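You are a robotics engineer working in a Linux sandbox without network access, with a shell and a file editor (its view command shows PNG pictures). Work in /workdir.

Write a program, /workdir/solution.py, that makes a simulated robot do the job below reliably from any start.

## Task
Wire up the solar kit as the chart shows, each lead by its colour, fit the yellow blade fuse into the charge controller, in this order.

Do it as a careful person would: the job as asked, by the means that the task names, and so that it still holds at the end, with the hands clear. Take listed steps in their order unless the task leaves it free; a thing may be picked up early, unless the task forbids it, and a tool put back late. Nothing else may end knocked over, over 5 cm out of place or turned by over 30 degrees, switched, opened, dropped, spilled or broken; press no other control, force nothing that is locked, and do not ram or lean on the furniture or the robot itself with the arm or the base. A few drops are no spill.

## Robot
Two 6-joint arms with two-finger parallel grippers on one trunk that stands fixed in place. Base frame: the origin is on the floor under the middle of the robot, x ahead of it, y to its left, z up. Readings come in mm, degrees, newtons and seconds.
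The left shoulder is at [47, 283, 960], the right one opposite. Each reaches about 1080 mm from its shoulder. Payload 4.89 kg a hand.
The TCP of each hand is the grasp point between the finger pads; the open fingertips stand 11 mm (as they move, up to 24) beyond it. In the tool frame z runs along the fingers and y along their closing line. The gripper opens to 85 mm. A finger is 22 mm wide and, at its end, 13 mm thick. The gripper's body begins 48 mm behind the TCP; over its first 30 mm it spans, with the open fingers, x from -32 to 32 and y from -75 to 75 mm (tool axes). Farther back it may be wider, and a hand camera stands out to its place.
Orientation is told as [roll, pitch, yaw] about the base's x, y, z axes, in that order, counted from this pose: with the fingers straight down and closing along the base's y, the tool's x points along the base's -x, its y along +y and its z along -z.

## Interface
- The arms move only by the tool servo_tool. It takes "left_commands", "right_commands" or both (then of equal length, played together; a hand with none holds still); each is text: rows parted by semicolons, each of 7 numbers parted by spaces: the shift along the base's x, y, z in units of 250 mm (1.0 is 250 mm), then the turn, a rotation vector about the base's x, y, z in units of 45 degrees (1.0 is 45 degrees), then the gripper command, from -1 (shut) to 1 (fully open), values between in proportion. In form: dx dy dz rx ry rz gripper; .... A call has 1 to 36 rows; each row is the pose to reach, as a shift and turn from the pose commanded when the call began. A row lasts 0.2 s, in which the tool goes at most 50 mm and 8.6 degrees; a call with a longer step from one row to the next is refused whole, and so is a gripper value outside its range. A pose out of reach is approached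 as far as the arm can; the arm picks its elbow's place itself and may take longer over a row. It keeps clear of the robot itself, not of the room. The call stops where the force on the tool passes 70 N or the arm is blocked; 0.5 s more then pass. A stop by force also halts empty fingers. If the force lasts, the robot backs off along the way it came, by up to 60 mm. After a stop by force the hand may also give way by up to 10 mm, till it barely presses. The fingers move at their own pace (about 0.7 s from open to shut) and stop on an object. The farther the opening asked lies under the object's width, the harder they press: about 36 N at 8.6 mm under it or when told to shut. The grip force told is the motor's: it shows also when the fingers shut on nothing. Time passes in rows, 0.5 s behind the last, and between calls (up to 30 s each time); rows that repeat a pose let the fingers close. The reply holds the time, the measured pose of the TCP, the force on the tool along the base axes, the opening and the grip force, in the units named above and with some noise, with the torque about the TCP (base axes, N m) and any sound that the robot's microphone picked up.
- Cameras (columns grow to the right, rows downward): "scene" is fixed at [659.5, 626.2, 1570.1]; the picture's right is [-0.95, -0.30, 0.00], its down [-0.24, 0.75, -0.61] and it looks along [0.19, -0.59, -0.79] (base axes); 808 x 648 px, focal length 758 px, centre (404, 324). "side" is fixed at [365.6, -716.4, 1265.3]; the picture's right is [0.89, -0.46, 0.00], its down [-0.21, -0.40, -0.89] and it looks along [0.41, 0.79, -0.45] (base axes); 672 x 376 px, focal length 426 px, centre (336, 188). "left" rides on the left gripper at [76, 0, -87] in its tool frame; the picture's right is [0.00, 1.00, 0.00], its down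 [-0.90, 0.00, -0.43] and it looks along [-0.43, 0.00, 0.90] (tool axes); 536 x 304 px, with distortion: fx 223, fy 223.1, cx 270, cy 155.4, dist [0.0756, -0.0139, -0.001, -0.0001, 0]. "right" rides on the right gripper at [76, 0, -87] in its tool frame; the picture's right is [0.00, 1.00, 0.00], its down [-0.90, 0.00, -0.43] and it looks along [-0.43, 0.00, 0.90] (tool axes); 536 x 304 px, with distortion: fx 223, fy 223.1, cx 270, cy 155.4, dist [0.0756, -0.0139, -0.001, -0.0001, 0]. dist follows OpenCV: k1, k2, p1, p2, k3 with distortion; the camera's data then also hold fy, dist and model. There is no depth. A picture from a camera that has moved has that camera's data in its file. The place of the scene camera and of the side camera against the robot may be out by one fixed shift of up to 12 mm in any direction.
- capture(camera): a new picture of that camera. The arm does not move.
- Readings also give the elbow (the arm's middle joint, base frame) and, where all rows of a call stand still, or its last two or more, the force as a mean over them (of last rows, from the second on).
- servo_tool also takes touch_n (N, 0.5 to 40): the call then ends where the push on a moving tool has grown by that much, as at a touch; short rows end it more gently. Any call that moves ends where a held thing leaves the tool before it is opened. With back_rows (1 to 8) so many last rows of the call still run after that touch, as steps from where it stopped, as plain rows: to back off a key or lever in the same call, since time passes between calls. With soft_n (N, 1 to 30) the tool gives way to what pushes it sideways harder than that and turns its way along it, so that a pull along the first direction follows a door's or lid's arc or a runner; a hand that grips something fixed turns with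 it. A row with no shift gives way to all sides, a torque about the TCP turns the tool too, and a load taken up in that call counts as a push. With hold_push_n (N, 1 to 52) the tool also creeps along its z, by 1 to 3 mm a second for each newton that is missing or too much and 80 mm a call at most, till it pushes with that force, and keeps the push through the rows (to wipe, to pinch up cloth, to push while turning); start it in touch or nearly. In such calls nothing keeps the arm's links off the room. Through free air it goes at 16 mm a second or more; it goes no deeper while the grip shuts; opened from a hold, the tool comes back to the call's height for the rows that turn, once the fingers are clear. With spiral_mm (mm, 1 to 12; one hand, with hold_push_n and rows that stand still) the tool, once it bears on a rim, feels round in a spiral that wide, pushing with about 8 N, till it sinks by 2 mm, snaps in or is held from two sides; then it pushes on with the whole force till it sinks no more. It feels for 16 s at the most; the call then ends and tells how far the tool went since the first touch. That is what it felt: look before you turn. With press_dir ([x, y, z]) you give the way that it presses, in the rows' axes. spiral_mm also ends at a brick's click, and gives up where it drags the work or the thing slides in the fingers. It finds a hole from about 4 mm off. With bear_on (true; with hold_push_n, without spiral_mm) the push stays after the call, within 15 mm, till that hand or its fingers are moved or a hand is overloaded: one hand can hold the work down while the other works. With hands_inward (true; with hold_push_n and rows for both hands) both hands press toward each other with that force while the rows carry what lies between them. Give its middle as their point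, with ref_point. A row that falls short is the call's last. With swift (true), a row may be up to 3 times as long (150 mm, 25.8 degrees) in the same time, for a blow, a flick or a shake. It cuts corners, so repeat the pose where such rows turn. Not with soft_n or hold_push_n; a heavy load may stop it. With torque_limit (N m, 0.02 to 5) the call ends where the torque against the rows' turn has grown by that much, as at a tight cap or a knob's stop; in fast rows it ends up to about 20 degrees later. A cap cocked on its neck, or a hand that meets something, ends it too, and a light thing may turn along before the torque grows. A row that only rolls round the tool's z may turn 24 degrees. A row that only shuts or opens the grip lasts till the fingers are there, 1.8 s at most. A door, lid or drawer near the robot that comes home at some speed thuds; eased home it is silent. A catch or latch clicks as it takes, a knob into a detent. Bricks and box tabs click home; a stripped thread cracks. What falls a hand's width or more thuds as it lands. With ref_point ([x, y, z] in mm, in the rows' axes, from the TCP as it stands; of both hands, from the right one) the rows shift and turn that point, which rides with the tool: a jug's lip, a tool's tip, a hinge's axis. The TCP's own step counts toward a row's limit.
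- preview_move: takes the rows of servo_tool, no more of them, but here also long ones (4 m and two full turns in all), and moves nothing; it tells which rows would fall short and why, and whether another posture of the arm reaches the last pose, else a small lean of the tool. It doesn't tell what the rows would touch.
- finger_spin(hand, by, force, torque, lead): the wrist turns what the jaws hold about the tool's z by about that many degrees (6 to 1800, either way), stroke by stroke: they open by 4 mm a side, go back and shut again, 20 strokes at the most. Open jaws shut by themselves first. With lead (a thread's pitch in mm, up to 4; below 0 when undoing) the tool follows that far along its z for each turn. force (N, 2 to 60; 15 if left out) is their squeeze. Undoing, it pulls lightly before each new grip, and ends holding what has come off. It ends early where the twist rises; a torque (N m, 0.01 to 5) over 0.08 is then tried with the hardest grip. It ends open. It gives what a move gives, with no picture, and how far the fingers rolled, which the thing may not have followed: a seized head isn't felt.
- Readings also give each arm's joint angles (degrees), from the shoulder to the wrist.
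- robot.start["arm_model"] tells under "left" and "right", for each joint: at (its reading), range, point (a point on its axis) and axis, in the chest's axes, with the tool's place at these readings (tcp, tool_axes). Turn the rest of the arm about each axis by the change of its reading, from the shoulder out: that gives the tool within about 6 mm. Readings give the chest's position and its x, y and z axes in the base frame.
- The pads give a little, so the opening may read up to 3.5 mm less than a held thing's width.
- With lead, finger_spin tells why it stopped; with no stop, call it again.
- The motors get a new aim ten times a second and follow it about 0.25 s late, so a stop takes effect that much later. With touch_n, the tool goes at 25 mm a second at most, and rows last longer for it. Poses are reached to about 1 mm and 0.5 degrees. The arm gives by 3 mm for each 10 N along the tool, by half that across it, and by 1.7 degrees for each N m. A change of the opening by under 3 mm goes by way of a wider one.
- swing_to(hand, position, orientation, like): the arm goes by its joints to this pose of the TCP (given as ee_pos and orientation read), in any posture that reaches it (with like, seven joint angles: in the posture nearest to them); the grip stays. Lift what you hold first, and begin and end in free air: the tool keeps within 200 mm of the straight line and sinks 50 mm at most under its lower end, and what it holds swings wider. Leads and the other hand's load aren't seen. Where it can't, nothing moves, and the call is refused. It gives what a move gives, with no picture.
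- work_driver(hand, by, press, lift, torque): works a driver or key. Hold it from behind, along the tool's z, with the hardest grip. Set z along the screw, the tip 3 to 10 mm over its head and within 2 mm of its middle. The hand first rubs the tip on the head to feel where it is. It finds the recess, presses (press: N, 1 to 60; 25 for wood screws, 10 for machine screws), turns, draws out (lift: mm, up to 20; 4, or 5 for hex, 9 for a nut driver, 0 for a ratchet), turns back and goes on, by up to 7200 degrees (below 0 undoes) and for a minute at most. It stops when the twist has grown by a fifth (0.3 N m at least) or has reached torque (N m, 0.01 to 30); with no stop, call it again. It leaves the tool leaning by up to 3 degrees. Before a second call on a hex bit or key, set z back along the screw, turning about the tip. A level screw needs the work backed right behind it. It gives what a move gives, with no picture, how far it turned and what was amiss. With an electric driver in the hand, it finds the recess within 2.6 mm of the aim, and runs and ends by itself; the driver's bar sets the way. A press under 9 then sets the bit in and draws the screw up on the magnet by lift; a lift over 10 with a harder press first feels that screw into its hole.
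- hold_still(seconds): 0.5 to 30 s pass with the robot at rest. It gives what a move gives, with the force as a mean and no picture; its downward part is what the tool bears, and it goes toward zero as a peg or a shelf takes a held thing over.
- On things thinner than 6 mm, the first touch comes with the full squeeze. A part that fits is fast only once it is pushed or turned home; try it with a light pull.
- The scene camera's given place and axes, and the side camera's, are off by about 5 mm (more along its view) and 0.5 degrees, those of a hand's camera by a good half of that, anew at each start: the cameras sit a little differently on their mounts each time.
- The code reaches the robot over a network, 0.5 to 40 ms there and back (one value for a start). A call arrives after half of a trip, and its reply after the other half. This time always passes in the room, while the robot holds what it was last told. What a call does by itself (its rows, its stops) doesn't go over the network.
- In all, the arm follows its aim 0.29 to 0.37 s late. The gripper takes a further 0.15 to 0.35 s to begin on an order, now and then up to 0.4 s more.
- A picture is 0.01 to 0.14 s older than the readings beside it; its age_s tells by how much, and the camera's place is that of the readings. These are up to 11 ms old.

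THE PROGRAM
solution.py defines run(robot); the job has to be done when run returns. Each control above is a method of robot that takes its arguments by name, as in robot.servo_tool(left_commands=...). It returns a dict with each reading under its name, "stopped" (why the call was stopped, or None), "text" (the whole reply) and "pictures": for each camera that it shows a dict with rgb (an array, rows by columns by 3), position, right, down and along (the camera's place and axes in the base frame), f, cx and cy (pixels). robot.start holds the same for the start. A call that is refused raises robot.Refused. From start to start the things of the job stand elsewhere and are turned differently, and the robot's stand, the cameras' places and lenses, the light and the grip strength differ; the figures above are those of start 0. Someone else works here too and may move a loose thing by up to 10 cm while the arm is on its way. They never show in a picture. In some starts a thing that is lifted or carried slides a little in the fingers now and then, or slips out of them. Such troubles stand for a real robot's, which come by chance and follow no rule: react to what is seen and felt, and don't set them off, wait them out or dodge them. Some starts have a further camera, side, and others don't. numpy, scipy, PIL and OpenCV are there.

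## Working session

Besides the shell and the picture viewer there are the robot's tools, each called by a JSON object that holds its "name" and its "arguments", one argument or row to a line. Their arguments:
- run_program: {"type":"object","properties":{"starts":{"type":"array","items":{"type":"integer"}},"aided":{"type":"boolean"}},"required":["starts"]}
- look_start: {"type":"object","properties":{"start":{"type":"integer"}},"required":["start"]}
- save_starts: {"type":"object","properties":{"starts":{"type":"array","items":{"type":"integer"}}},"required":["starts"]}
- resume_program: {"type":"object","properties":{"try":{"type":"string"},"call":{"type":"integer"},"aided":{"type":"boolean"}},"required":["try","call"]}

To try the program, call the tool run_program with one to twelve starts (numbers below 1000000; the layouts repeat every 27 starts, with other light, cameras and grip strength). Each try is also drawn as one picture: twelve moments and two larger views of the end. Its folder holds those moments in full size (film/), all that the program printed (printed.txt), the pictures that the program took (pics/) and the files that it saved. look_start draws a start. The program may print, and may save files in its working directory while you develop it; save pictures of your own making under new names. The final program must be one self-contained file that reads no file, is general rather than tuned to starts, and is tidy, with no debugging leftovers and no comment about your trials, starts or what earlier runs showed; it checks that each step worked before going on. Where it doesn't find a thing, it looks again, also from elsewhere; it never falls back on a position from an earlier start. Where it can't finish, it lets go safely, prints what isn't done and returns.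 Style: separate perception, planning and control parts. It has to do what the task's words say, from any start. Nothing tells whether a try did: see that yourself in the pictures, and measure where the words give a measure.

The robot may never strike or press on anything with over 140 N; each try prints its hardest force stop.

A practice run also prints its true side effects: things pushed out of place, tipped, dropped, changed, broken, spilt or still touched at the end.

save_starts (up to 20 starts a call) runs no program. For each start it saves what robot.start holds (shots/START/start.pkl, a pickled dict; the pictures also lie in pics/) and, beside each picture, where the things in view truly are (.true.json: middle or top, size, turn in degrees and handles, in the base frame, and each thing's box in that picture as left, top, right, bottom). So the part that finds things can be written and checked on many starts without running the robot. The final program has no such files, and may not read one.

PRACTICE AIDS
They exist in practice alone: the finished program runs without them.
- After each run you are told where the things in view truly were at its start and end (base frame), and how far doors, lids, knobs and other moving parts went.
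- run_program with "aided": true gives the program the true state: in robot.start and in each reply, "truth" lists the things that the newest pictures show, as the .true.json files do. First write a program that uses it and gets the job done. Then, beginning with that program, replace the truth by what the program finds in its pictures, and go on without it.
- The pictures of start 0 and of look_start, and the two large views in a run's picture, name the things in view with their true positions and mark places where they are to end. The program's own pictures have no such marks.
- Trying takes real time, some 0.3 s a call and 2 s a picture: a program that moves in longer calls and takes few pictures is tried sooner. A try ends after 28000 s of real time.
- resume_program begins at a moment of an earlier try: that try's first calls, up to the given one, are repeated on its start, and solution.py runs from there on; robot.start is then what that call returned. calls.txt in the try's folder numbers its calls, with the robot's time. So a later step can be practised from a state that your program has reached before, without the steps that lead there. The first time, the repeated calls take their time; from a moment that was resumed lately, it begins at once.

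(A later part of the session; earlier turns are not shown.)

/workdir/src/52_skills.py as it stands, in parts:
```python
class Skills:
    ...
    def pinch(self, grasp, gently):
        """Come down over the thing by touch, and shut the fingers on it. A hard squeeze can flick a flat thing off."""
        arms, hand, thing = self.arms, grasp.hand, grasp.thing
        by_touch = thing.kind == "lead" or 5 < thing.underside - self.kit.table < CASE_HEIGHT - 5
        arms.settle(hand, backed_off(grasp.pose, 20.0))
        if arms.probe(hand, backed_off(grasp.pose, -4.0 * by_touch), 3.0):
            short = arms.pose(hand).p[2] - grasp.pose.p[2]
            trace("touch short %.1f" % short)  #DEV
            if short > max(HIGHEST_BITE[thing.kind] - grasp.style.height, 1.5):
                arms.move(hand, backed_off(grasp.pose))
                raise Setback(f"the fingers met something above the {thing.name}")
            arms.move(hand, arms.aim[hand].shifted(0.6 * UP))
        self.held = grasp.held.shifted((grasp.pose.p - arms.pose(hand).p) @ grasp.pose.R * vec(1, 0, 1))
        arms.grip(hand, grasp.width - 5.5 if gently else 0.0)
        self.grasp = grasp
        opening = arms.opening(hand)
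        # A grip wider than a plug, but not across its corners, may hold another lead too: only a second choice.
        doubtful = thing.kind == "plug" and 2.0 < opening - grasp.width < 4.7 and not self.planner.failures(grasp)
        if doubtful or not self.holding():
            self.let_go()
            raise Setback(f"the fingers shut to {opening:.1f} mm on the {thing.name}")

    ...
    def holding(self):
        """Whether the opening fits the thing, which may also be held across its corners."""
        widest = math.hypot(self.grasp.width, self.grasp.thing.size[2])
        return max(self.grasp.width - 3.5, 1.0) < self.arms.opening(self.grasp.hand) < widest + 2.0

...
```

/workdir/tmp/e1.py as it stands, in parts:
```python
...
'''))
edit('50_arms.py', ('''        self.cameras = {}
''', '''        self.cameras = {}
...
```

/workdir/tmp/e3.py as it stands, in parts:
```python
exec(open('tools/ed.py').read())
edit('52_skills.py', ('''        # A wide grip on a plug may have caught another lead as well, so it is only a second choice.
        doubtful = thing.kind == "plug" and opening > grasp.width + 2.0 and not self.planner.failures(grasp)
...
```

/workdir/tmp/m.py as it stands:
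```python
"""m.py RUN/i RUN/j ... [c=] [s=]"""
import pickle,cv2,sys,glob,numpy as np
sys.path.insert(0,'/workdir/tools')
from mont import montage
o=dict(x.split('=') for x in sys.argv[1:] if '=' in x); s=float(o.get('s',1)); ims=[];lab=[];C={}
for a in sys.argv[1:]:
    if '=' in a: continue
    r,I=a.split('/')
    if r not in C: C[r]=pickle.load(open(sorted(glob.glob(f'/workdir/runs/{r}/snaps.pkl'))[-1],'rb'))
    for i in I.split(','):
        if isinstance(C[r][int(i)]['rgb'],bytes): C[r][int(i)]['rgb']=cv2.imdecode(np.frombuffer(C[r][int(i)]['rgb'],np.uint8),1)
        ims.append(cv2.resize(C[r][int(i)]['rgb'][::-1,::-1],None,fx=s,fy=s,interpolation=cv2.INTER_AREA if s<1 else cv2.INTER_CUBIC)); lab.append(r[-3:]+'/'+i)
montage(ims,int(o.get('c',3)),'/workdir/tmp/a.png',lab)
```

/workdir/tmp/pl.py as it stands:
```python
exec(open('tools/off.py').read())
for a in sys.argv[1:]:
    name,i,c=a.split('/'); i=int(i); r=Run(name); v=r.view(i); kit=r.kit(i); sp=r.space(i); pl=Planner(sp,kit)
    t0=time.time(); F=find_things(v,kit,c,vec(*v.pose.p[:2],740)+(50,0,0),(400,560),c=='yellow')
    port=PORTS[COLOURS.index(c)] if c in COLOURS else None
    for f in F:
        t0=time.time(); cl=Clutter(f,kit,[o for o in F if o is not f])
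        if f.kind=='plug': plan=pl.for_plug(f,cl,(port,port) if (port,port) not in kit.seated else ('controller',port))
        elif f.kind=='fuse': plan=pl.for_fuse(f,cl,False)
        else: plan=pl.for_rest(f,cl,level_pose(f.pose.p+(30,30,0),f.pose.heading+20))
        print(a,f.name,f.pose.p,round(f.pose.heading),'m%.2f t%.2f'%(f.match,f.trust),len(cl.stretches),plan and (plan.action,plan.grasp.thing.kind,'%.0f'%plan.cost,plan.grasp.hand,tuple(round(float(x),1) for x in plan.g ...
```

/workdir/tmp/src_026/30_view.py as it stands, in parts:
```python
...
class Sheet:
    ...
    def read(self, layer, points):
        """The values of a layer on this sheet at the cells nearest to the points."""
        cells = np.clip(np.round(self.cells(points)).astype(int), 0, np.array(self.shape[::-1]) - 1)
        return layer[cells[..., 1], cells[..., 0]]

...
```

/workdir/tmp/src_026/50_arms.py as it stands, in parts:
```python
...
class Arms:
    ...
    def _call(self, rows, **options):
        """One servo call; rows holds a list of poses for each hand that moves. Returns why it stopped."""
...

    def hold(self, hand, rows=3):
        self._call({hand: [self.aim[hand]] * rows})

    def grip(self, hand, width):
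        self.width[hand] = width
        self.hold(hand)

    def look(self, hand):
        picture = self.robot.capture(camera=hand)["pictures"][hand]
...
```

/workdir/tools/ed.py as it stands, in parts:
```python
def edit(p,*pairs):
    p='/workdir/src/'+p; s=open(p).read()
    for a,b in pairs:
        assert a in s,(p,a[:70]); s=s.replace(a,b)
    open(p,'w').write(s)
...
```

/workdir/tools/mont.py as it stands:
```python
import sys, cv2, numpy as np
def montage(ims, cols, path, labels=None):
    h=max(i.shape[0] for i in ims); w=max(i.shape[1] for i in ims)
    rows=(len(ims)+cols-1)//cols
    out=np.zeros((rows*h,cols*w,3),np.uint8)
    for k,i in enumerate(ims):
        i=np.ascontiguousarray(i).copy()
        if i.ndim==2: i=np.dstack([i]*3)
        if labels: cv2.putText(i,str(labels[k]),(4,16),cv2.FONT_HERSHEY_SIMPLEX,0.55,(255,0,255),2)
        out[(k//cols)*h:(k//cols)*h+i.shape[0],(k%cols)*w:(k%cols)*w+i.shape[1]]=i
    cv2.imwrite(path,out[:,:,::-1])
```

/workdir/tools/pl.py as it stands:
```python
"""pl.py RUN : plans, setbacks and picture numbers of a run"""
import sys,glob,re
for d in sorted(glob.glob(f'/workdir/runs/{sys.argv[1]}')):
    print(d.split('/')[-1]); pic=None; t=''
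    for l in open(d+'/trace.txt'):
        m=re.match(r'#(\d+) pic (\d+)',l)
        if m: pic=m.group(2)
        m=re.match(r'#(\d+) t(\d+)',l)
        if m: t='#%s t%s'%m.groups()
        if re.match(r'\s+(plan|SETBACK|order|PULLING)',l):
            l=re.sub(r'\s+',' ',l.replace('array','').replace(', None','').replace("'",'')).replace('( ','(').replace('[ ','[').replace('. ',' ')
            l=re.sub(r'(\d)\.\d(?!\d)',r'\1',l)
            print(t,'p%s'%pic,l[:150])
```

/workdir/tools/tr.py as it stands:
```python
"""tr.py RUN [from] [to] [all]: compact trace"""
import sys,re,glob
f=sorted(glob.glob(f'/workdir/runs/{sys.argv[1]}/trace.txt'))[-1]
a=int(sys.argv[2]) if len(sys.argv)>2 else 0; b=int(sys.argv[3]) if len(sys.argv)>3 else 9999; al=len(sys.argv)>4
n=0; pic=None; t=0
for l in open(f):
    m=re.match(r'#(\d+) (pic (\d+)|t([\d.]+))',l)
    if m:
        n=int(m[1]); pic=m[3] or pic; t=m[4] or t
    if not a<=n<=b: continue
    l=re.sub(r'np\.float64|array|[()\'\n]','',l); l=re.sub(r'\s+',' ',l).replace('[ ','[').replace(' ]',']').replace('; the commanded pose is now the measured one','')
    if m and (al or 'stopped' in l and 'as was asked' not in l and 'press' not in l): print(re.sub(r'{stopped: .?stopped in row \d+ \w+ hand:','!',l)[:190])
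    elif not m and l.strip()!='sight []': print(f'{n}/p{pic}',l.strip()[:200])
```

{"name": "run_program", "arguments": {
  "starts": [2077,2020,2013,2054,2055,2073],
  "aided": true
}}

```text
start 2077: the program ran to its end; ended at 1225 s after 329 calls; force stops 0; side effects: none; picture: runs/027_start2077/film.png
truly, at the start (base frame, mm): yellow kit lead middle [746.0, -290.0, 744.0]; yellow barrel plug middle [635.0, -172.0, 747.0], turned -36.0 degrees; yellow barrel plug middle [672.0, -146.0, 747.0], turned -58.0 degrees; red kit lead middle [731.0, -233.0, 744.0]; red barrel plug middle [755.0, -73.0, 747.0], turned 33.0 degrees; red barrel plug middle [798.0, -84.0, 747.0], turned 22.0 degrees; white kit lead middle [696.0, 135.0, 743.0]; white barrel plug middle [643.0, -18.0, 747.0], turned 83.0 degrees; white barrel plug middle [687.0, -27.0, 747.0], turned 76.0 degrees; blue kit lead middle [798.0, 228.0, 743.0]; blue barrel plug middle [824.0, 80.0, 747.0], turned 84.0 degrees; blue barrel plug middle [868.0, 79.0, 747.0], turned 92.0 degrees; yellow blade fuse middle [719.0, 89.0, 747.0], turned -5.0 degrees; charge controller middle [941.0, 0.0, 779.0], turned -90.0 degrees
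truly, at the end (base frame, mm): yellow kit lead middle [736.0, 203.0, 753.0]; yellow barrel plug middle [866.0, 25.0, 775.0], turned 7.0 degrees; yellow barrel plug middle [866.0, 385.0, 775.0], turned -119.0 degrees; red kit lead middle [728.0, 182.0, 782.0]; red barrel plug middle [866.0, 75.0, 775.0], turned 39.0 degrees; red barrel plug middle [866.0, 214.0, 775.0], turned 90.0 degrees; white kit lead middle [752.0, -194.0, 776.0]; white barrel plug middle [866.0, -75.0, 775.0], turned -130.0 degrees; white barrel plug middle [866.0, -220.0, 775.0], turned -9.0 degrees; blue kit lead middle [766.0, -198.0, 753.0]; blue barrel plug middle [866.0, -25.0, 775.0], turned -106.0 degrees; blue barrel plug middle [865.0, -375.0, 775.0], turned -8.0 degrees; yellow blade fuse middle [925.0, 0.0, 823.0], turned 90.0 degrees; charge controller middle [941.0, 0.0, 779.0], turned -90.0 degrees
Done: the kit is wired and the fuse is fitted.
real 1956 s, cpu 217 s, 417 MB, 88 pics

start 2020: the program ran to its end; ended at 1156 s after 311 calls; force stops 0; side effects: none; picture: runs/027_start2020/film.png
truly, at the start (base frame, mm): yellow kit lead middle [611.0, -216.0, 743.0]; yellow barrel plug middle [637.0, -56.0, 747.0], turned 53.0 degrees; yellow barrel plug middle [679.0, -69.0, 747.0], turned 52.0 degrees; red kit lead middle [824.0, -200.0, 743.0]; red barrel plug middle [791.0, -41.0, 747.0], turned 122.0 degrees; red barrel plug middle [835.0, -38.0, 747.0], turned 71.0 degrees; white kit lead middle [618.0, 283.0, 743.0]; white barrel plug middle [653.0, 124.0, 747.0], turned 125.0 degrees; white barrel plug middle [694.0, 139.0, 747.0], turned 108.0 degrees; blue kit lead middle [805.0, 336.0, 743.0]; blue barrel plug middle [801.0,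 174.0, 747.0], turned 113.0 degrees; blue barrel plug middle [845.0, 179.0, 747.0], turned 93.0 degrees; yellow blade fuse middle [822.0, 106.0, 744.0], turned 6.0 degrees; charge controller middle [941.0, 50.0, 779.0], turned -90.0 degrees
truly, at the end (base frame, mm): yellow kit lead middle [735.0, 256.0, 752.0]; yellow barrel plug middle [866.0, 435.0, 775.0], turned -82.0 degrees; yellow barrel plug middle [866.0, 75.0, 775.0], turned 81.0 degrees; red kit lead middle [763.0, 233.0, 756.0]; red barrel plug middle [866.0, 125.0, 775.0], turned 164.0 degrees; red barrel plug middle [866.0, 265.0, 775.0], turned 145.0 degrees; white kit lead middle [762.0, -131.0, 765.0]; white barrel plug middle [866.0, -170.0, 775.0], turned -91.0 degrees; white barrel plug middle [866.0, -25.0, 775.0], turned 15.0 degrees; blue kit lead middle [763.0, -148.0, 752.0]; blue barrel plug middle [866.0, 25.0, 775.0], turned -117.0 degrees; blue barrel plug middle [866.0, -325.0, 775.0], turned 109.0 degrees; yellow blade fuse middle [925.0, 50.0, 823.0], turned 90.0 degrees; charge controller middle [941.0, 50.0, 779.0], turned -90.0 degrees
Done: the kit is wired and the fuse is fitted.
real 1818 s, cpu 172 s, 427 MB, 86 pics

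start 2013: the program ran to its end; ended at 1124 s after 311 calls; force stops 0; side effects: none; picture: runs/027_start2013/film.png
truly, at the start (base frame, mm): yellow kit lead middle [637.0, -254.0, 743.0]; yellow barrel plug middle [613.0, -93.0, 747.0], turned 91.0 degrees; yellow barrel plug middle [657.0, -93.0, 747.0], turned 76.0 degrees; red kit lead middle [766.0, -308.0, 743.0]; red barrel plug middle [769.0, -146.0, 747.0], turned 109.0 degrees; red barrel plug middle [812.0, -152.0, 747.0], turned 58.0 degrees; white kit lead middle [568.0, 243.0, 733.0]; white barrel plug middle [633.0, 96.0, 747.0], turned -121.0 degrees; white barrel plug middle [670.0, 119.0, 747.0], turned -153.0 degrees; blue kit lead middle [700.0, 190.0, 743.0]; blue barrel plug middle [767.0, 43.0, 747.0], turned 139.0 degrees; blue barrel plug middle [804.0, 66.0, 747.0], turned 119.0 degrees; yellow blade fuse middle [844.0, -44.0, 744.0], turned -176.0 degrees; charge controller middle [941.0, 0.0, 779.0], turned -90.0 degrees
truly, at the end (base frame, mm): yellow kit lead middle [735.0, 202.0, 752.0]; yellow barrel plug middle [866.0, 384.0, 775.0], turned 75.0 degrees; yellow barrel plug middle [866.0, 25.0, 775.0], turned 74.0 degrees; red kit lead middle [709.0, 153.0, 754.0]; red barrel plug middle [866.0, 215.0, 775.0], turned 90.0 degrees; red barrel plug middle [866.0, 75.0, 775.0], turned 74.0 degrees; white kit lead middle [747.0, -151.0, 770.0]; white barrel plug middle [866.0, -220.0, 775.0], turned -135.0 degrees; white barrel plug middle [866.0, -75.0, 775.0], turned 90.0 degrees; blue kit lead middle [753.0, -206.0, 753.0]; blue barrel plug middle [866.0, -25.0, 775.0], turned 70.0 degrees; blue barrel plug middle [866.0, -375.0, 775.0], turned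 -46.0 degrees; yellow blade fuse middle [925.0, 0.0, 823.0], turned 90.0 degrees; charge controller middle [941.0, 0.0, 779.0], turned -90.0 degrees
Done: the kit is wired and the fuse is fitted.
real 1775 s, cpu 171 s, 427 MB, 86 pics

start 2054: the program ran to its end; ended at 1252 s after 373 calls; force stops 1, the hardest at 70 N; side effects: none; picture: runs/027_start2054/film.png
truly, at the start (base frame, mm): yellow kit lead middle [591.0, -332.0, 741.0]; yellow barrel plug middle [656.0, -184.0, 747.0], turned -32.0 degrees; yellow barrel plug middle [694.0, -207.0, 747.0], turned -21.0 degrees; red kit lead middle [811.0, -211.0, 743.0]; red barrel plug middle [821.0, -61.0, 747.0], turned 122.0 degrees; red barrel plug middle [864.0, -54.0, 747.0], turned 80.0 degrees; white kit lead middle [703.0, 212.0, 743.0]; white barrel plug middle [637.0, 64.0, 747.0], turned 81.0 degrees; white barrel plug middle [679.0, 52.0, 747.0], turned 68.0 degrees; blue kit lead middle [819.0, 170.0, 743.0]; blue barrel plug middle [819.0, 8.0, 747.0], turned 115.0 degrees; blue barrel plug middle [863.0, 14.0, 747.0], turned 95.0 degrees; yellow blade fuse middle [827.0, -235.0, 748.0], turned 85.0 degrees; charge controller middle [941.0, -50.0, 779.0], turned -90.0 degrees
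truly, at the end (base frame, mm): yellow kit lead middle [739.0, 156.0, 754.0]; yellow barrel plug middle [866.0, -25.0, 775.0], turned 46.0 degrees; yellow barrel plug middle [866.0, 335.0, 775.0], turned 89.0 degrees; red kit lead middle [761.0, 83.0, 762.0]; red barrel plug middle [866.0, 25.0, 775.0], turned 54.0 degrees; red barrel plug middle [865.0, 165.0, 774.0], turned 90.0 degrees; white kit lead middle [723.0, -189.0, 766.0]; white barrel plug middle [866.0, -270.0, 775.0], turned 27.0 degrees; white barrel plug middle [866.0, -125.0, 775.0], turned 58.0 degrees; blue kit lead middle [749.0, -241.0, 752.0]; blue barrel plug middle [866.0, -75.0, 775.0], turned -166.0 degrees; blue barrel plug middle [866.0, -425.0, 775.0], turned 159.0 degrees; yellow blade fuse middle [925.0, -50.0, 823.0], turned 90.0 degrees; charge controller middle [941.0, -50.0, 779.0], turned -90.0 degrees
Setback: a hand was stopped on its way: stopped in row 3 (right hand): the force on the tool changed by as much as was asked; the commanded pose now lies on the row's line, as far along as the tool got
Setback: the white plug has come out of the lamp
Done: the kit is wired and the fuse is fitted.
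real 1995 s, cpu 197 s, 419 MB, 102 pics

start 2055: the program ran to its end; ended at 1120 s after 314 calls; force stops 0; side effects: none; picture: runs/027_start2055/film.png
truly, at the start (base frame, mm): yellow kit lead middle [625.0, -379.0, 743.0]; yellow barrel plug middle [660.0, -221.0, 747.0], turned 68.0 degrees; yellow barrel plug middle [702.0, -236.0, 747.0], turned 51.0 degrees; red kit lead middle [723.0, -352.0, 743.0]; red barrel plug middle [786.0, -203.0, 747.0], turned 65.0 degrees; red barrel plug middle [824.0, -226.0, 747.0], turned 23.0 degrees; white kit lead middle [758.0, 162.0, 743.0]; white barrel plug middle [646.0, 46.0, 747.0], turned 58.0 degrees; white barrel plug middle [681.0, 20.0, 747.0], turned 54.0 degrees; blue kit lead middle [667.0, 66.0, 744.0]; blue barrel plug middle [715.0, -86.0, 747.0], turned 118.0 degrees; blue barrel plug middle [755.0, -68.0, 747.0], turned 111.0 degrees; yellow blade fuse middle [619.0, -22.0, 744.0], turned -94.0 degrees; charge controller middle [941.0, -50.0, 779.0], turned -90.0 degrees; fuse rest middle [834.0, -74.0, 748.0], turned -68.0 degrees
truly, at the end (base frame, mm): yellow kit lead middle [764.0, 154.0, 754.0]; yellow barrel plug middle [866.0, -25.0, 775.0], turned 119.0 degrees; yellow barrel plug middle [866.0, 335.0, 775.0], turned 154.0 degrees; red kit lead middle [712.0, 93.0, 761.0]; red barrel plug middle [866.0, 165.0, 775.0], turned 89.0 degrees; red barrel plug middle [866.0, 25.0, 775.0], turned 90.0 degrees; white kit lead middle [757.0, -212.0, 765.0]; white barrel plug middle [866.0, -270.0, 775.0], turned 27.0 degrees; white barrel plug middle [866.0, -125.0, 775.0], turned 90.0 degrees; blue kit lead middle [734.0, -258.0, 753.0]; blue barrel plug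 middle [866.0, -75.0, 775.0], turned 85.0 degrees; blue barrel plug middle [866.0, -425.0, 775.0], turned -111.0 degrees; yellow blade fuse middle [925.0, -51.0, 823.0], turned 90.0 degrees; charge controller middle [941.0, -50.0, 779.0], turned -90.0 degrees
Done: the kit is wired and the fuse is fitted.
real 1765 s, cpu 164 s, 424 MB, 88 pics

start 2073: the program ran to its end; ended at 1217 s after 330 calls; force stops 0; side effects: none; picture: runs/027_start2073/film.png
truly, at the start (base frame, mm): yellow kit lead middle [715.0, -414.0, 743.0]; yellow barrel plug middle [634.0, -273.0, 747.0], turned 114.0 degrees; yellow barrel plug middle [674.0, -257.0, 747.0], turned 153.0 degrees; red kit lead middle [722.0, -246.0, 747.0]; red barrel plug middle [803.0, -109.0, 747.0], turned 45.0 degrees; red barrel plug middle [838.0, -136.0, 747.0], turned 60.0 degrees; white kit lead middle [668.0, 227.0, 743.0]; white barrel plug middle [657.0, 66.0, 747.0], turned 101.0 degrees; white barrel plug middle [701.0, 69.0, 747.0], turned 88.0 degrees; blue kit lead middle [828.0, 211.0, 743.0]; blue barrel plug middle [818.0, 69.0, 747.0], turned 59.0 degrees; blue barrel plug middle [857.0, 51.0, 747.0], turned 69.0 degrees; yellow blade fuse middle [806.0, -49.0, 744.0], turned 134.0 degrees; charge controller middle [941.0, -100.0, 779.0], turned -90.0 degrees; fuse rest middle [700.0, -98.0, 748.0], turned -80.0 degrees
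truly, at the end (base frame, mm): yellow kit lead middle [755.0, 103.0, 764.0]; yellow barrel plug middle [866.0, -75.0, 775.0], turned -90.0 degrees; yellow barrel plug middle [866.0, 285.0, 775.0], turned -132.0 degrees; red kit lead middle [715.0, 68.0, 770.0]; red barrel plug middle [866.0, -25.0, 775.0], turned 49.0 degrees; red barrel plug middle [866.0, 115.0, 775.0], turned 90.0 degrees; white kit lead middle [710.0, -251.0, 761.0]; white barrel plug middle [865.0, -175.0, 774.0], turned -168.0 degrees; white barrel plug middle [866.0, -320.0, 775.0], turned 117.0 degrees; blue kit lead middle [768.0, -324.0, 751.0]; blue barrel plug middle [865.0, -125.0, 775.0], turned -26.0 degrees; blue barrel plug middle [866.0, -475.0, 775.0], turned -63.0 degrees; yellow blade fuse middle [925.0, -100.0, 823.0], turned 90.0 degrees; charge controller middle [941.0, -100.0, 779.0], turned -90.0 degrees
Done: the kit is wired and the fuse is fitted.
real 1905 s, cpu 192 s, 417 MB, 88 pics
```

```bash
cd /workdir; cp -r src tmp/src_027; python3 tools/pl.py 027_start2054 | cut -c1-200; grep -n "stopped in" runs/027_start2054/trace.txt | grep -v "as was asked" | cut -c1-400 | grep -v press | head; python3 tools/pl.py 027_start2077 | grep -i "fuse"
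```

```text
027_start2054
#49 t133 p24  plan yellow fuse [834 -235 744] (carry, fuse, 21, right, (90, 0, 38, 0, -1, 12, 5), (([909, 8, 810]), -40)) 
#68 t174 p30  order fan battery 
#72 t207 p31  plan red plug [821 -61 746] (carry, plug, 6, right, (0, -12, 15, 0, -2, 14, 1), (([673, -559, 746]), -103), ([779, -94, 1404])) 
#92 t310 p36  order fan None 
#96 t337 p37  plan blue plug [819 8 746] (fit, plug, 5, right, (0, 0, 5, 0, -2, 14, 1), (controller, fan), ([748, -544, 1404])) 
#117 t461 p40  plan blue plug [765 -502 746] (fit, plug, 0, right, (0, 0, 25, 0, -2, 14, 1), (fan, fan)) 
#139 t510 p46  order panel None 
#142 t529 p47  plan yellow plug [656 -184 746] (fit, plug, 1, left, (0, 0, 25, 0, -2, 14, 1), (controller, panel), ([705, 445, 1404])) 
#163 t656 p50  plan yellow plug [687 411 746] (fit, plug, 0, left, (0, 0, 25, 0, -2, 14, 1), (panel, panel)) 
#185 t704 p56  order lamp None 
#188 t718 p57  plan white plug [636 64 746] (fit, plug, 0, right, (0, 0, 25, 0, -2, 14, 1), (lamp, lamp), ([765, 205, 1404])) 
#209 t821 p60  plan white plug [749 168 746] (fit, plug, 0, left, (0, 0, 25, 0, -2, 14, 1), (controller, lamp)) 
#231 t872 p66  order battery None 
#235 t885 p67  plan red plug [768 -99 746] (fit, plug, 5, right, (0, 0, 25, 0, -2, 14, 4), (battery, battery), ([659, -289, 1404])) 
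#254 t983 p70  plan red plug [644 -264 746] (fit, plug, 1, right, (0, 0, 25, 0, -2, 14, 1), (controller, battery)) 
#263 t1001 p71  SETBACK a hand was stopped on its way: stopped in row 3 (right hand): the force on the tool changed by as much as was asked; the commanded pose now l
#270 t1016 p72  plan red plug [639 -225 746] (fit, plug, 0, right, (0, 0, 25, 0, -2, 14, 1), (controller, battery)) 
#296 t1075 p78  SETBACK not seated (lamp, lamp) 
#314 t1115 p86  plan white plug [852 -257 746] (fit, plug, 0, right, (0, 0, 25, 0, -2, 14, 1), (lamp, lamp)) 
#348 t1189 p96  plan yellow fuse [912 6 810] (fit, fuse, 6, left, (180, 0, -48, 0, -4, 12, 0)) 
435:#261 t997.1 do>_carry_out>pinch>grip R [643.1, -253.5, 770.8] [0, -25, -73] F [-1.0, 1.9, 5.0] o 14.6 g38 {'stopped': 'stopped in row 2 (right hand): the force on the tool passed its limit at 70 N (the readings are from after the stop); the commanded pose is now the measured one', 'stops so far': '1, the hardest at 70 N', 'stopped in row 2 (right hand)': 'the force on the tool passed its limit
#50 t135 p24  plan yellow fuse [719 84 744] (carry, fuse, 13, left, (0, 0, 15, 0, 0, 14, 1), (([910 , 57, 809]), 40)) 
#306 t1174 p82  plan yellow fuse [911 56 809] (fit, fuse, 4, left, (180, 0, -55, 0, -4, 12, 0)) 
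```

```bash
cd /workdir && python3 tools/tr.py 027_start2054 254 272 all | cut -c1-200; python3 tmp/m.py 027_start2054/70,71,72,73 c=2 s=1.4
```

```text
#254 t983.0 do>find>view>travel R [675.4, -288.3, 868.5] [0, -1, 0] F [0.8, 0.5, -0.4] o 28.2 g0 
#255 pic 70 right do>find>view
255/p70 sight [red plug, [644.4, -264.8, 746.9], -73, 0.88, 1.33]
255/p70 plan red plug [644.4 -264.8 746.9] fit, plug, 1, right, 0, 0, 25, 0, -2, 14, 1.5, None, controller, battery, None
#256 t988.5 do>_carry_out>close_in>travel R [633.4, -228.3, 825.6] [0, -26, -73] F [0.1, 0.0, -0.2] o 28.2 g0 
#257 pic 71 right do>_carry_out>close_in
257/p71 refit [0. 0. 0.] bare 0.00
#258 t991.7 do>_carry_out>pinch>settle>move R [636.9, -244.4, 790.4] [0, -26, -73] F [0.1, -0.5, -0.6] o 28.2 g0 
#259 t992.9 do>_carry_out>pinch>settle>move R [638.0, -244.3, 787.5] [0, -25, -73] F [0.2, -0.3, -0.1] o 28.2 g0 
#260 t995.6 do>_carry_out>pinch>probe R [642.0, -253.9, 768.9] [0, -25, -73] F [-0.3, 0.0, -0.7] o 28.2 g0 
#261 t997.1 do>_carry_out>pinch>grip R [643.1, -253.5, 770.8] [0, -25, -73] F [-1.0, 1.9, 5.0] o 14.6 g38 ! the force on the tool passed its limit at 70 N the readings are from after the sto
#262 t998.7 do>_carry_out>lift>move R [637.8, -230.7, 824.9] [0, -25, -73] F [8.4, -3.0, -0.5] o 14.6 g38 {stops so far: 1, the hardest at 70 N}
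#263 t1001.0 do>_carry_out>plug_in>swing_out>carry>travel R [640.1, -231.0, 858.1] [1, -25, -74] F [7.5, -1.6, -1.7] o 14.6 g38 ! the force on the tool changed by as much as was asked; the c
263/p71 SETBACK a hand was stopped on its way: stopped in row 3 right hand: the force on the tool changed by as much as was asked; the commanded pose now lies on the rows line, as far along as the too
#264 t1003.9 do>_recover>set_down>carry>travel R [632.4, -186.1, 824.2] [0, -25, -73] F [-0.6, -0.6, 0.4] o 14.6 g38 {heard: pop, stops so far: 1, the hardest at 70 N}
#265 t1006.0 do>_recover>set_down>move R [638.6, -210.9, 789.1] [0, -25, -73] F [-0.2, 0.5, 0.2] o 14.6 g37 {stops so far: 1, the hardest at 70 N}
#266 t1008.2 do>_recover>set_down>probe R [638.5, -209.4, 770.8] [0, -25, -73] F [0.9, -0.4, 1.1] o 14.6 g38 ! the force on the tool changed by as much as was asked; the commanded pose now l
#267 t1009.0 do>_recover>set_down>move R [638.5, -209.5, 770.8] [0, -25, -73] F [-0.5, 0.6, 0.1] o 14.6 g38 {stops so far: 1, the hardest at 70 N}
#268 t1010.6 do>_recover>set_down>let_go>grip R [638.5, -209.5, 770.8] [0, -25, -73] F [-0.6, 0.5, -0.7] o 28.2 g0 {stops so far: 1, the hardest at 70 N}
#269 t1012.2 do>_recover>set_down>let_go>move R [632.1, -185.6, 826.3] [0, -25, -73] F [0.4, -0.2, -0.9] o 28.2 g0 {stops so far: 1, the hardest at 70 N}
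#270 t1016.3 do>find>view>travel R [659.6, -222.9, 866.0] [0, 0, 0] F [0.3, -0.2, -0.7] o 28.2 g0 {stops so far: 1, the hardest at 70 N}
#271 pic 72 right do>find>view
271/p72 sight [red plug, [639.7, -225.9, 746.9], -67, 0.89, 1.33]
271/p72 plan red plug [639.7 -225.9 746.9] fit, plug, 0, right, 0, 0, 25, 0, -2, 14, 1.5, None, controller, battery, None
#272 t1021.7 do>_carry_out>close_in>travel R [624.1, -192.9, 823.6] [0, -25, -66] F [-0.3, 0.0, 0.7] o 28.2 g0 {stops so far: 1, the hardest at 70 N}
```

View /workdir/tmp/a.png

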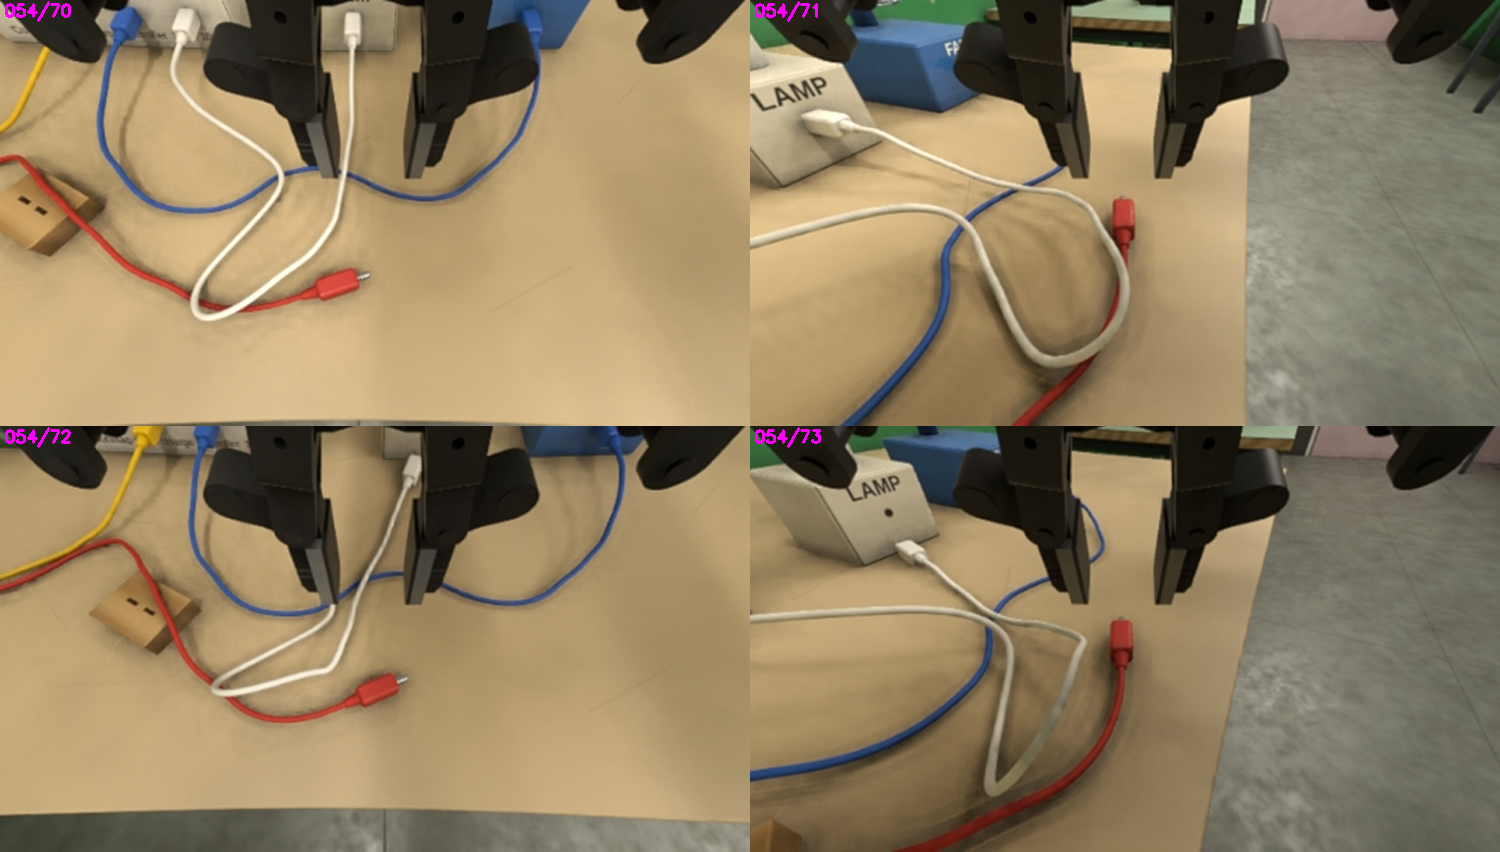

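```bash
cd /workdir && cat > tmp/e.py <<'E'
exec(open('/workdir/tools/ed.py').read())
edit('50_arms.py',
("""    def hold(self, hand, rows=3):
        self._call({hand: [self.aim[hand]] * rows})

    def grip(self, hand, width):
        self.width[hand] = width
        self.hold(hand)
""",'''    def grip(self, hand, width):
        """Move the fingers to that width. True if the call was stopped, as when they jam."""
        self.width[hand] = width
        return bool(self._call({hand: [self.aim[hand]] * 3}))
'''))
edit('52_skills.py',
("""        arms.grip(hand, grasp.width - 5.5 if gently else 0.0)
""","""        jammed = arms.grip(hand, grasp.width - 5.5 if gently else 0.0)
"""),
("""        if doubtful or not self.holding():""","""        if jammed or doubtful or not self.holding():"""))
E
grep -n "\.hold(" src/* exp/* tools/dev.py; python3 tmp/e.py; grep -h "pinch>grip" runs/02*/trace.txt | grep stopped | cut -c1-220 | head -20; cat src/30_view.py src/46_sequence.py
```

```text
src/50_arms.py:142:        self.hold(hand)
exp/hoist1.py:28:        arms.hold(hand, 10)
#331 t1248.0 do>stow_fuse>_carry_out>pinch>grip L [826.1, 121.0, 769.3] [-8, -15, 139] F [-1.6, -0.1, -0.4] o 0.1 g33 {'stopped': 'stopped in row 3 (left hand): the held thing left the tool; the commanded pose is now the
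#261 t997.1 do>_carry_out>pinch>grip R [643.1, -253.5, 770.8] [0, -25, -73] F [-1.0, 1.9, 5.0] o 14.6 g38 {'stopped': 'stopped in row 2 (right hand): the force on the tool passed its limit at 70 N (the readings are from 

# ======================================================================================
# Perception
# ======================================================================================

def ramp(x, low, high):
    return np.clip((x - low) / (high - low), 0.0, 1.0)


def disc(diameter):
    return cv2.getStructuringElement(cv2.MORPH_ELLIPSE, (int(diameter) | 1,) * 2)


def first_hit(origin, rays, boxes):
    """Distance along each ray to the nearest of the boxes; infinite where it misses them all."""
    inverse = (1.0 / np.where(np.abs(rays) < 1e-6, 1e-6, rays)).astype(np.float32)
    nearest = np.full(rays.shape[:-1], np.inf, np.float32)
    for low, high in (boxes - origin).astype(np.float32):
        a, b = low * inverse, high * inverse
        near, far = np.minimum(a, b), np.maximum(a, b)
        enter = np.maximum(np.maximum(near[..., 0], near[..., 1]), near[..., 2])
        leave = np.minimum(np.minimum(far[..., 0], far[..., 1]), far[..., 2])
        nearest = np.where((enter <= leave) & (leave > 0), np.minimum(nearest, enter), nearest)
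    return nearest


def on_level(eye, point, height):
    """Where the line of sight through the point meets a level plane."""
    return eye + (point - eye) * (height - eye[2]) / (point[2] - eye[2])


def grown(boxes, margin):
    return boxes + np.array([[-margin], [margin]])


class Camera:
    """A hand camera: its lens, how it really sits on its mount, and how the table looks to it."""

    def __init__(self, picture):
        self.focal = vec(picture["f"], picture.get("fy", picture["f"]))
        self.centre = vec(picture["cx"], picture["cy"])
        self.dist = np.array(picture.get("dist", np.zeros(5)), float)
        self.mount = Pose(np.zeros(3), np.eye(3))
        self.table_tint = None
        height, width = picture["rgb"].shape[:2]
        pixels = np.dstack(np.meshgrid(np.arange(width), np.arange(height))).reshape(-1, 1, 2)
        flat = cv2.undistortPoints((pixels - self.centre) / self.focal, np.eye(3), self.dist)
        self.rays = unit(np.dstack([flat.reshape(height, width, 2), np.ones((height, width))]))

    def project(self, points):
        """Pixels of points given in the camera's frame; far outside the picture if out of sight."""
        depth = np.maximum(points[..., 2], 1e-3)
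        x, y = points[..., 0] / depth, points[..., 1] / depth
        r2 = x * x + y * y
        k1, k2, p1, p2, k3 = self.dist
        gain = 1 + r2 * (k1 + r2 * (k2 + r2 * k3))
        bent = np.stack([x * gain + 2 * p1 * x * y + p2 * (r2 + 2 * x * x),
                         y * gain + p1 * (r2 + 2 * y * y) + 2 * p2 * x * y], -1)
        return np.where(r2[..., None] < 2.5, bent * self.focal + self.centre, -1e4)


class View:
    """One picture with its colour layers. Tints are log colour ratios, less those of the table."""

    def __init__(self, camera, picture, tool, opening):
        self.camera, self.tool = camera, tool
        axes = np.column_stack([picture["right"], picture["down"], picture["along"]])
        self.told = Pose(np.array(picture["position"], float), Rotation.from_matrix(axes).as_matrix())
        self.rays = camera.rays @ self.pose.R.T
        self.fingers = np.isfinite(first_hit(tool.to_local(self.pose.p), self.rays @ tool.R,
                                             grown(finger_boxes(opening), 1.0)))
        logs = np.log(picture["rgb"].astype(np.float32) + 6.0)
        self.bright = logs[..., 1]
        tint = cv2.GaussianBlur(np.dstack([logs[..., 0] - self.bright, logs[..., 2] - self.bright]), (0, 0), 0.7)
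        if camera.table_tint is None:
            camera.table_tint = self._commonest_warm_tint(tint)
        tint -= camera.table_tint
        self.warm, self.cool = tint[..., 0], tint[..., 1]
        self.bare = (np.abs(self.warm) < 0.04) & (np.abs(self.cool) < 0.08) & ~self.fingers & (self.bright > 3.9)
        self.light = self.bright - self._table_brightness()
        self.layers = self._colour_layers()
        self._depths = {}

    @property
    def pose(self):
        return self.told @ self.camera.mount

    def _commonest_warm_tint(self, tint):
        """The table is the largest bright, warm-coloured surface in sight."""
        values = tint[~self.fingers & (self.bright > 4.2) & (tint[..., 0] - tint[..., 1] > 0.25)]
        middle = np.median(values, axis=0)
        for radius in (0.15, 0.08, 0.05):
            middle = np.median(values[np.linalg.norm(values - middle, axis=1) < radius], axis=0)
        return middle

    def _table_brightness(self):
        """How bright the bare table is around each pixel, shadows included."""
        weight = self.bare.astype(np.float32)
        overall = float(np.median(self.bright[self.bare])) if self.bare.any() else 4.9
        total = cv2.blur(self.bright * weight, (41, 41)) + 0.01 * overall
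        return total / (cv2.blur(weight, (41, 41)) + 0.01)

    def _colour_layers(self):
        """For each colour, how far each pixel belongs to it (0 to 1)."""
        warm, cool, light = self.warm, self.cool, self.light
        red = ramp(warm + 0.5 * np.minimum(cool, 0), 0.22, 0.5)
        blue = ramp(np.minimum(cool, 0.6 * cool - 0.7 * warm), 0.27, 0.47)
        yellow = ramp(-cool + 0.4 * np.minimum(light, 0), 0.25, 0.5) * ramp(warm, -0.25, -0.12) * (1 - red)
        vivid = cv2.dilate(np.maximum(red, blue), disc(5))
        grey = ramp(0.9 * cool - 0.45 * warm, 0.06, 0.15) * (1 - vivid)
        wood = ramp(0.55 * warm - 0.85 * cool, 0.05, 0.11) * ramp(warm, 0.02, 0.05)
        wood *= 1 - cv2.dilate(np.maximum(red, yellow), disc(5))
        return {"red": red, "blue": blue, "yellow": yellow, "grey": grey, "wood": wood,
                "white": grey * ramp(light, -0.45, -0.15),
                "green": ramp(-warm - np.maximum(cool, 0), 0.15, 0.35),
                "black": ramp(-light, 0.55, 0.85) * (np.abs(warm) < 0.25)}

    def other_leads(self, colour):
        """How far each pixel belongs to a lead of another colour, blurred fringes included."""
        others = cv2.dilate(np.max([self.layers[other] for other in COLOURS if other != colour], axis=0), disc(3))
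        return others * (1 - self.layers[colour])

    def project(self, points):
        return self.camera.project(self.pose.to_local(points))

    def sample(self, image, points, outside=0.0):
        pixels = self.project(points).astype(np.float32)
        return cv2.remap(np.asarray(image, np.float32), pixels[..., 0], pixels[..., 1], cv2.INTER_LINEAR,
                         borderMode=cv2.BORDER_CONSTANT, borderValue=outside)

    def ray(self, pixel):
        return self.rays[int(round(pixel[1])), int(round(pixel[0]))]

    def depth_to(self, frame, boxes):
        """For each pixel, the distance to the nearest of the boxes, which are given in frame."""
        key = (frame.p.tobytes(), boxes.tobytes())
        if key not in self._depths:
            self._depths[key] = first_hit(frame.to_local(self.pose.p), self.rays @ frame.R, boxes)
        return self._depths[key]


class Sheet:
    """A rectangular grid of points on a plane, onto which a view can be laid."""

    def __init__(self, centre, across, down, size, pitch):
        self.centre, self.across, self.down, self.pitch = np.asarray(centre, float), across, down, pitch
        self.normal = np.cross(across, down)
        self.shape = (int(size[1] / pitch) | 1, int(size[0] / pitch) | 1)
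        self.middle = (vec(*self.shape[::-1]) - 1) / 2
        self.points = self.at(np.dstack(np.meshgrid(np.arange(self.shape[1]), np.arange(self.shape[0]))))

    @classmethod
    def facing(cls, eye, centre, size, pitch):
        along = unit(centre - eye)
        across = unit(np.cross(along, vec(0.31, 0.95, 0.05) if abs(along[2]) > 0.6 else UP))
        return cls(centre, across, np.cross(along, across), (size, size), pitch)

    def at(self, cells):
        offsets = (np.asarray(cells, float) - self.middle) * self.pitch
        return self.centre + offsets[..., :1] * self.across + offsets[..., 1:] * self.down

    def cells(self, points):
        offsets = points - self.centre
        return np.stack([offsets @ self.across, offsets @ self.down], -1) / self.pitch + self.middle

    def read(self, layer, points):
        """The values of a layer on this sheet at the cells nearest to the points."""
        cells = np.clip(np.round(self.cells(points)).astype(int), 0, np.array(self.shape[::-1]) - 1)
        return layer[cells[..., 1], cells[..., 0]]

    def cells_seen(self, eye, points):
        """The cells in line with the points, as seen from the eye."""
        normal, rays = self.normal, points - eye
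        return self.cells(eye + rays * ((self.centre - eye) @ normal / (rays @ normal))[:, None])

    def outline(self, eye, hulls, fine=3):
        """The share of each cell that convex bodies cover, as seen from the eye."""
        canvas = np.zeros((self.shape[0] * fine, self.shape[1] * fine), np.uint8)
        for hull in hulls:
            corners = np.round(((self.cells_seen(eye, hull) + 0.5) * fine - 0.5) * 16).astype(np.int32)
            cv2.fillConvexPoly(canvas, cv2.convexHull(corners), 255, cv2.LINE_8, 4)
        return cv2.resize(canvas, self.shape[::-1], interpolation=cv2.INTER_AREA).astype(np.float32) / 255


# --- Which lead comes next ------------------------------------------------------------

class Sequence:
    """A wired lead comes down over the loose ones, and each of those must keep one plug free to be hoisted by."""

    ELBOW_ROOM = 32.0

    def __init__(self, kit, wiring, table, plugs):
        self.kit, self.wiring, self.table = kit, wiring, table
        self.plugs = plugs      # port -> where the plugs of its loose lead lie

    def next_step(self, laid_aside):
        """(the port to wire next, the port whose lead must be laid aside first or None)"""
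        ports = [port for port in self.plugs if self.kit.is_wide(port)] or list(self.plugs)
        obstacles = {port: [other for other in self._obstacles(port) if other not in laid_aside] for port in ports}

        def trouble(port):
            tie_break = self._depth(obstacles[port][0]) if obstacles[port] else -self._least_room(port)
            return len(obstacles[port]), bool(self._on_top_of(port)), tie_break

        port = min(ports, key=trouble)
        if not obstacles[port]:
            return port, None
        obstacle = obstacles[port][0]
        return port, next((upper for upper in self._on_top_of(obstacle) if upper not in laid_aside), obstacle)

    def _on_top_of(self, port):
        return [other for other in self.plugs if self.table.lies_on(self.wiring[other], self.wiring[port])]

    def _room(self, port, other):
        """The room around the other lead's freest plug once the port's lead is wired."""
        return max((min(self.kit.clearance(port, point), -self.kit.frame.to_local(point)[0])
                    for point in self.plugs[other]), default=math.inf)

    def _least_room(self, port):
        return min((self._room(port, other) for other in self.plugs if other != port), default=0.0)

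    def _obstacles(self, port):
        upper = self._on_top_of(port)
        return upper + [other for other in self.plugs
                        if other not in (port, *upper) and self._room(port, other) < self.ELBOW_ROOM]

    def _depth(self, port):
        """How far from the robot the lead's nearest plug lies."""
        return min((point @ self.kit.frame.R[:, 0] for point in self.plugs[port]), default=0.0)
```

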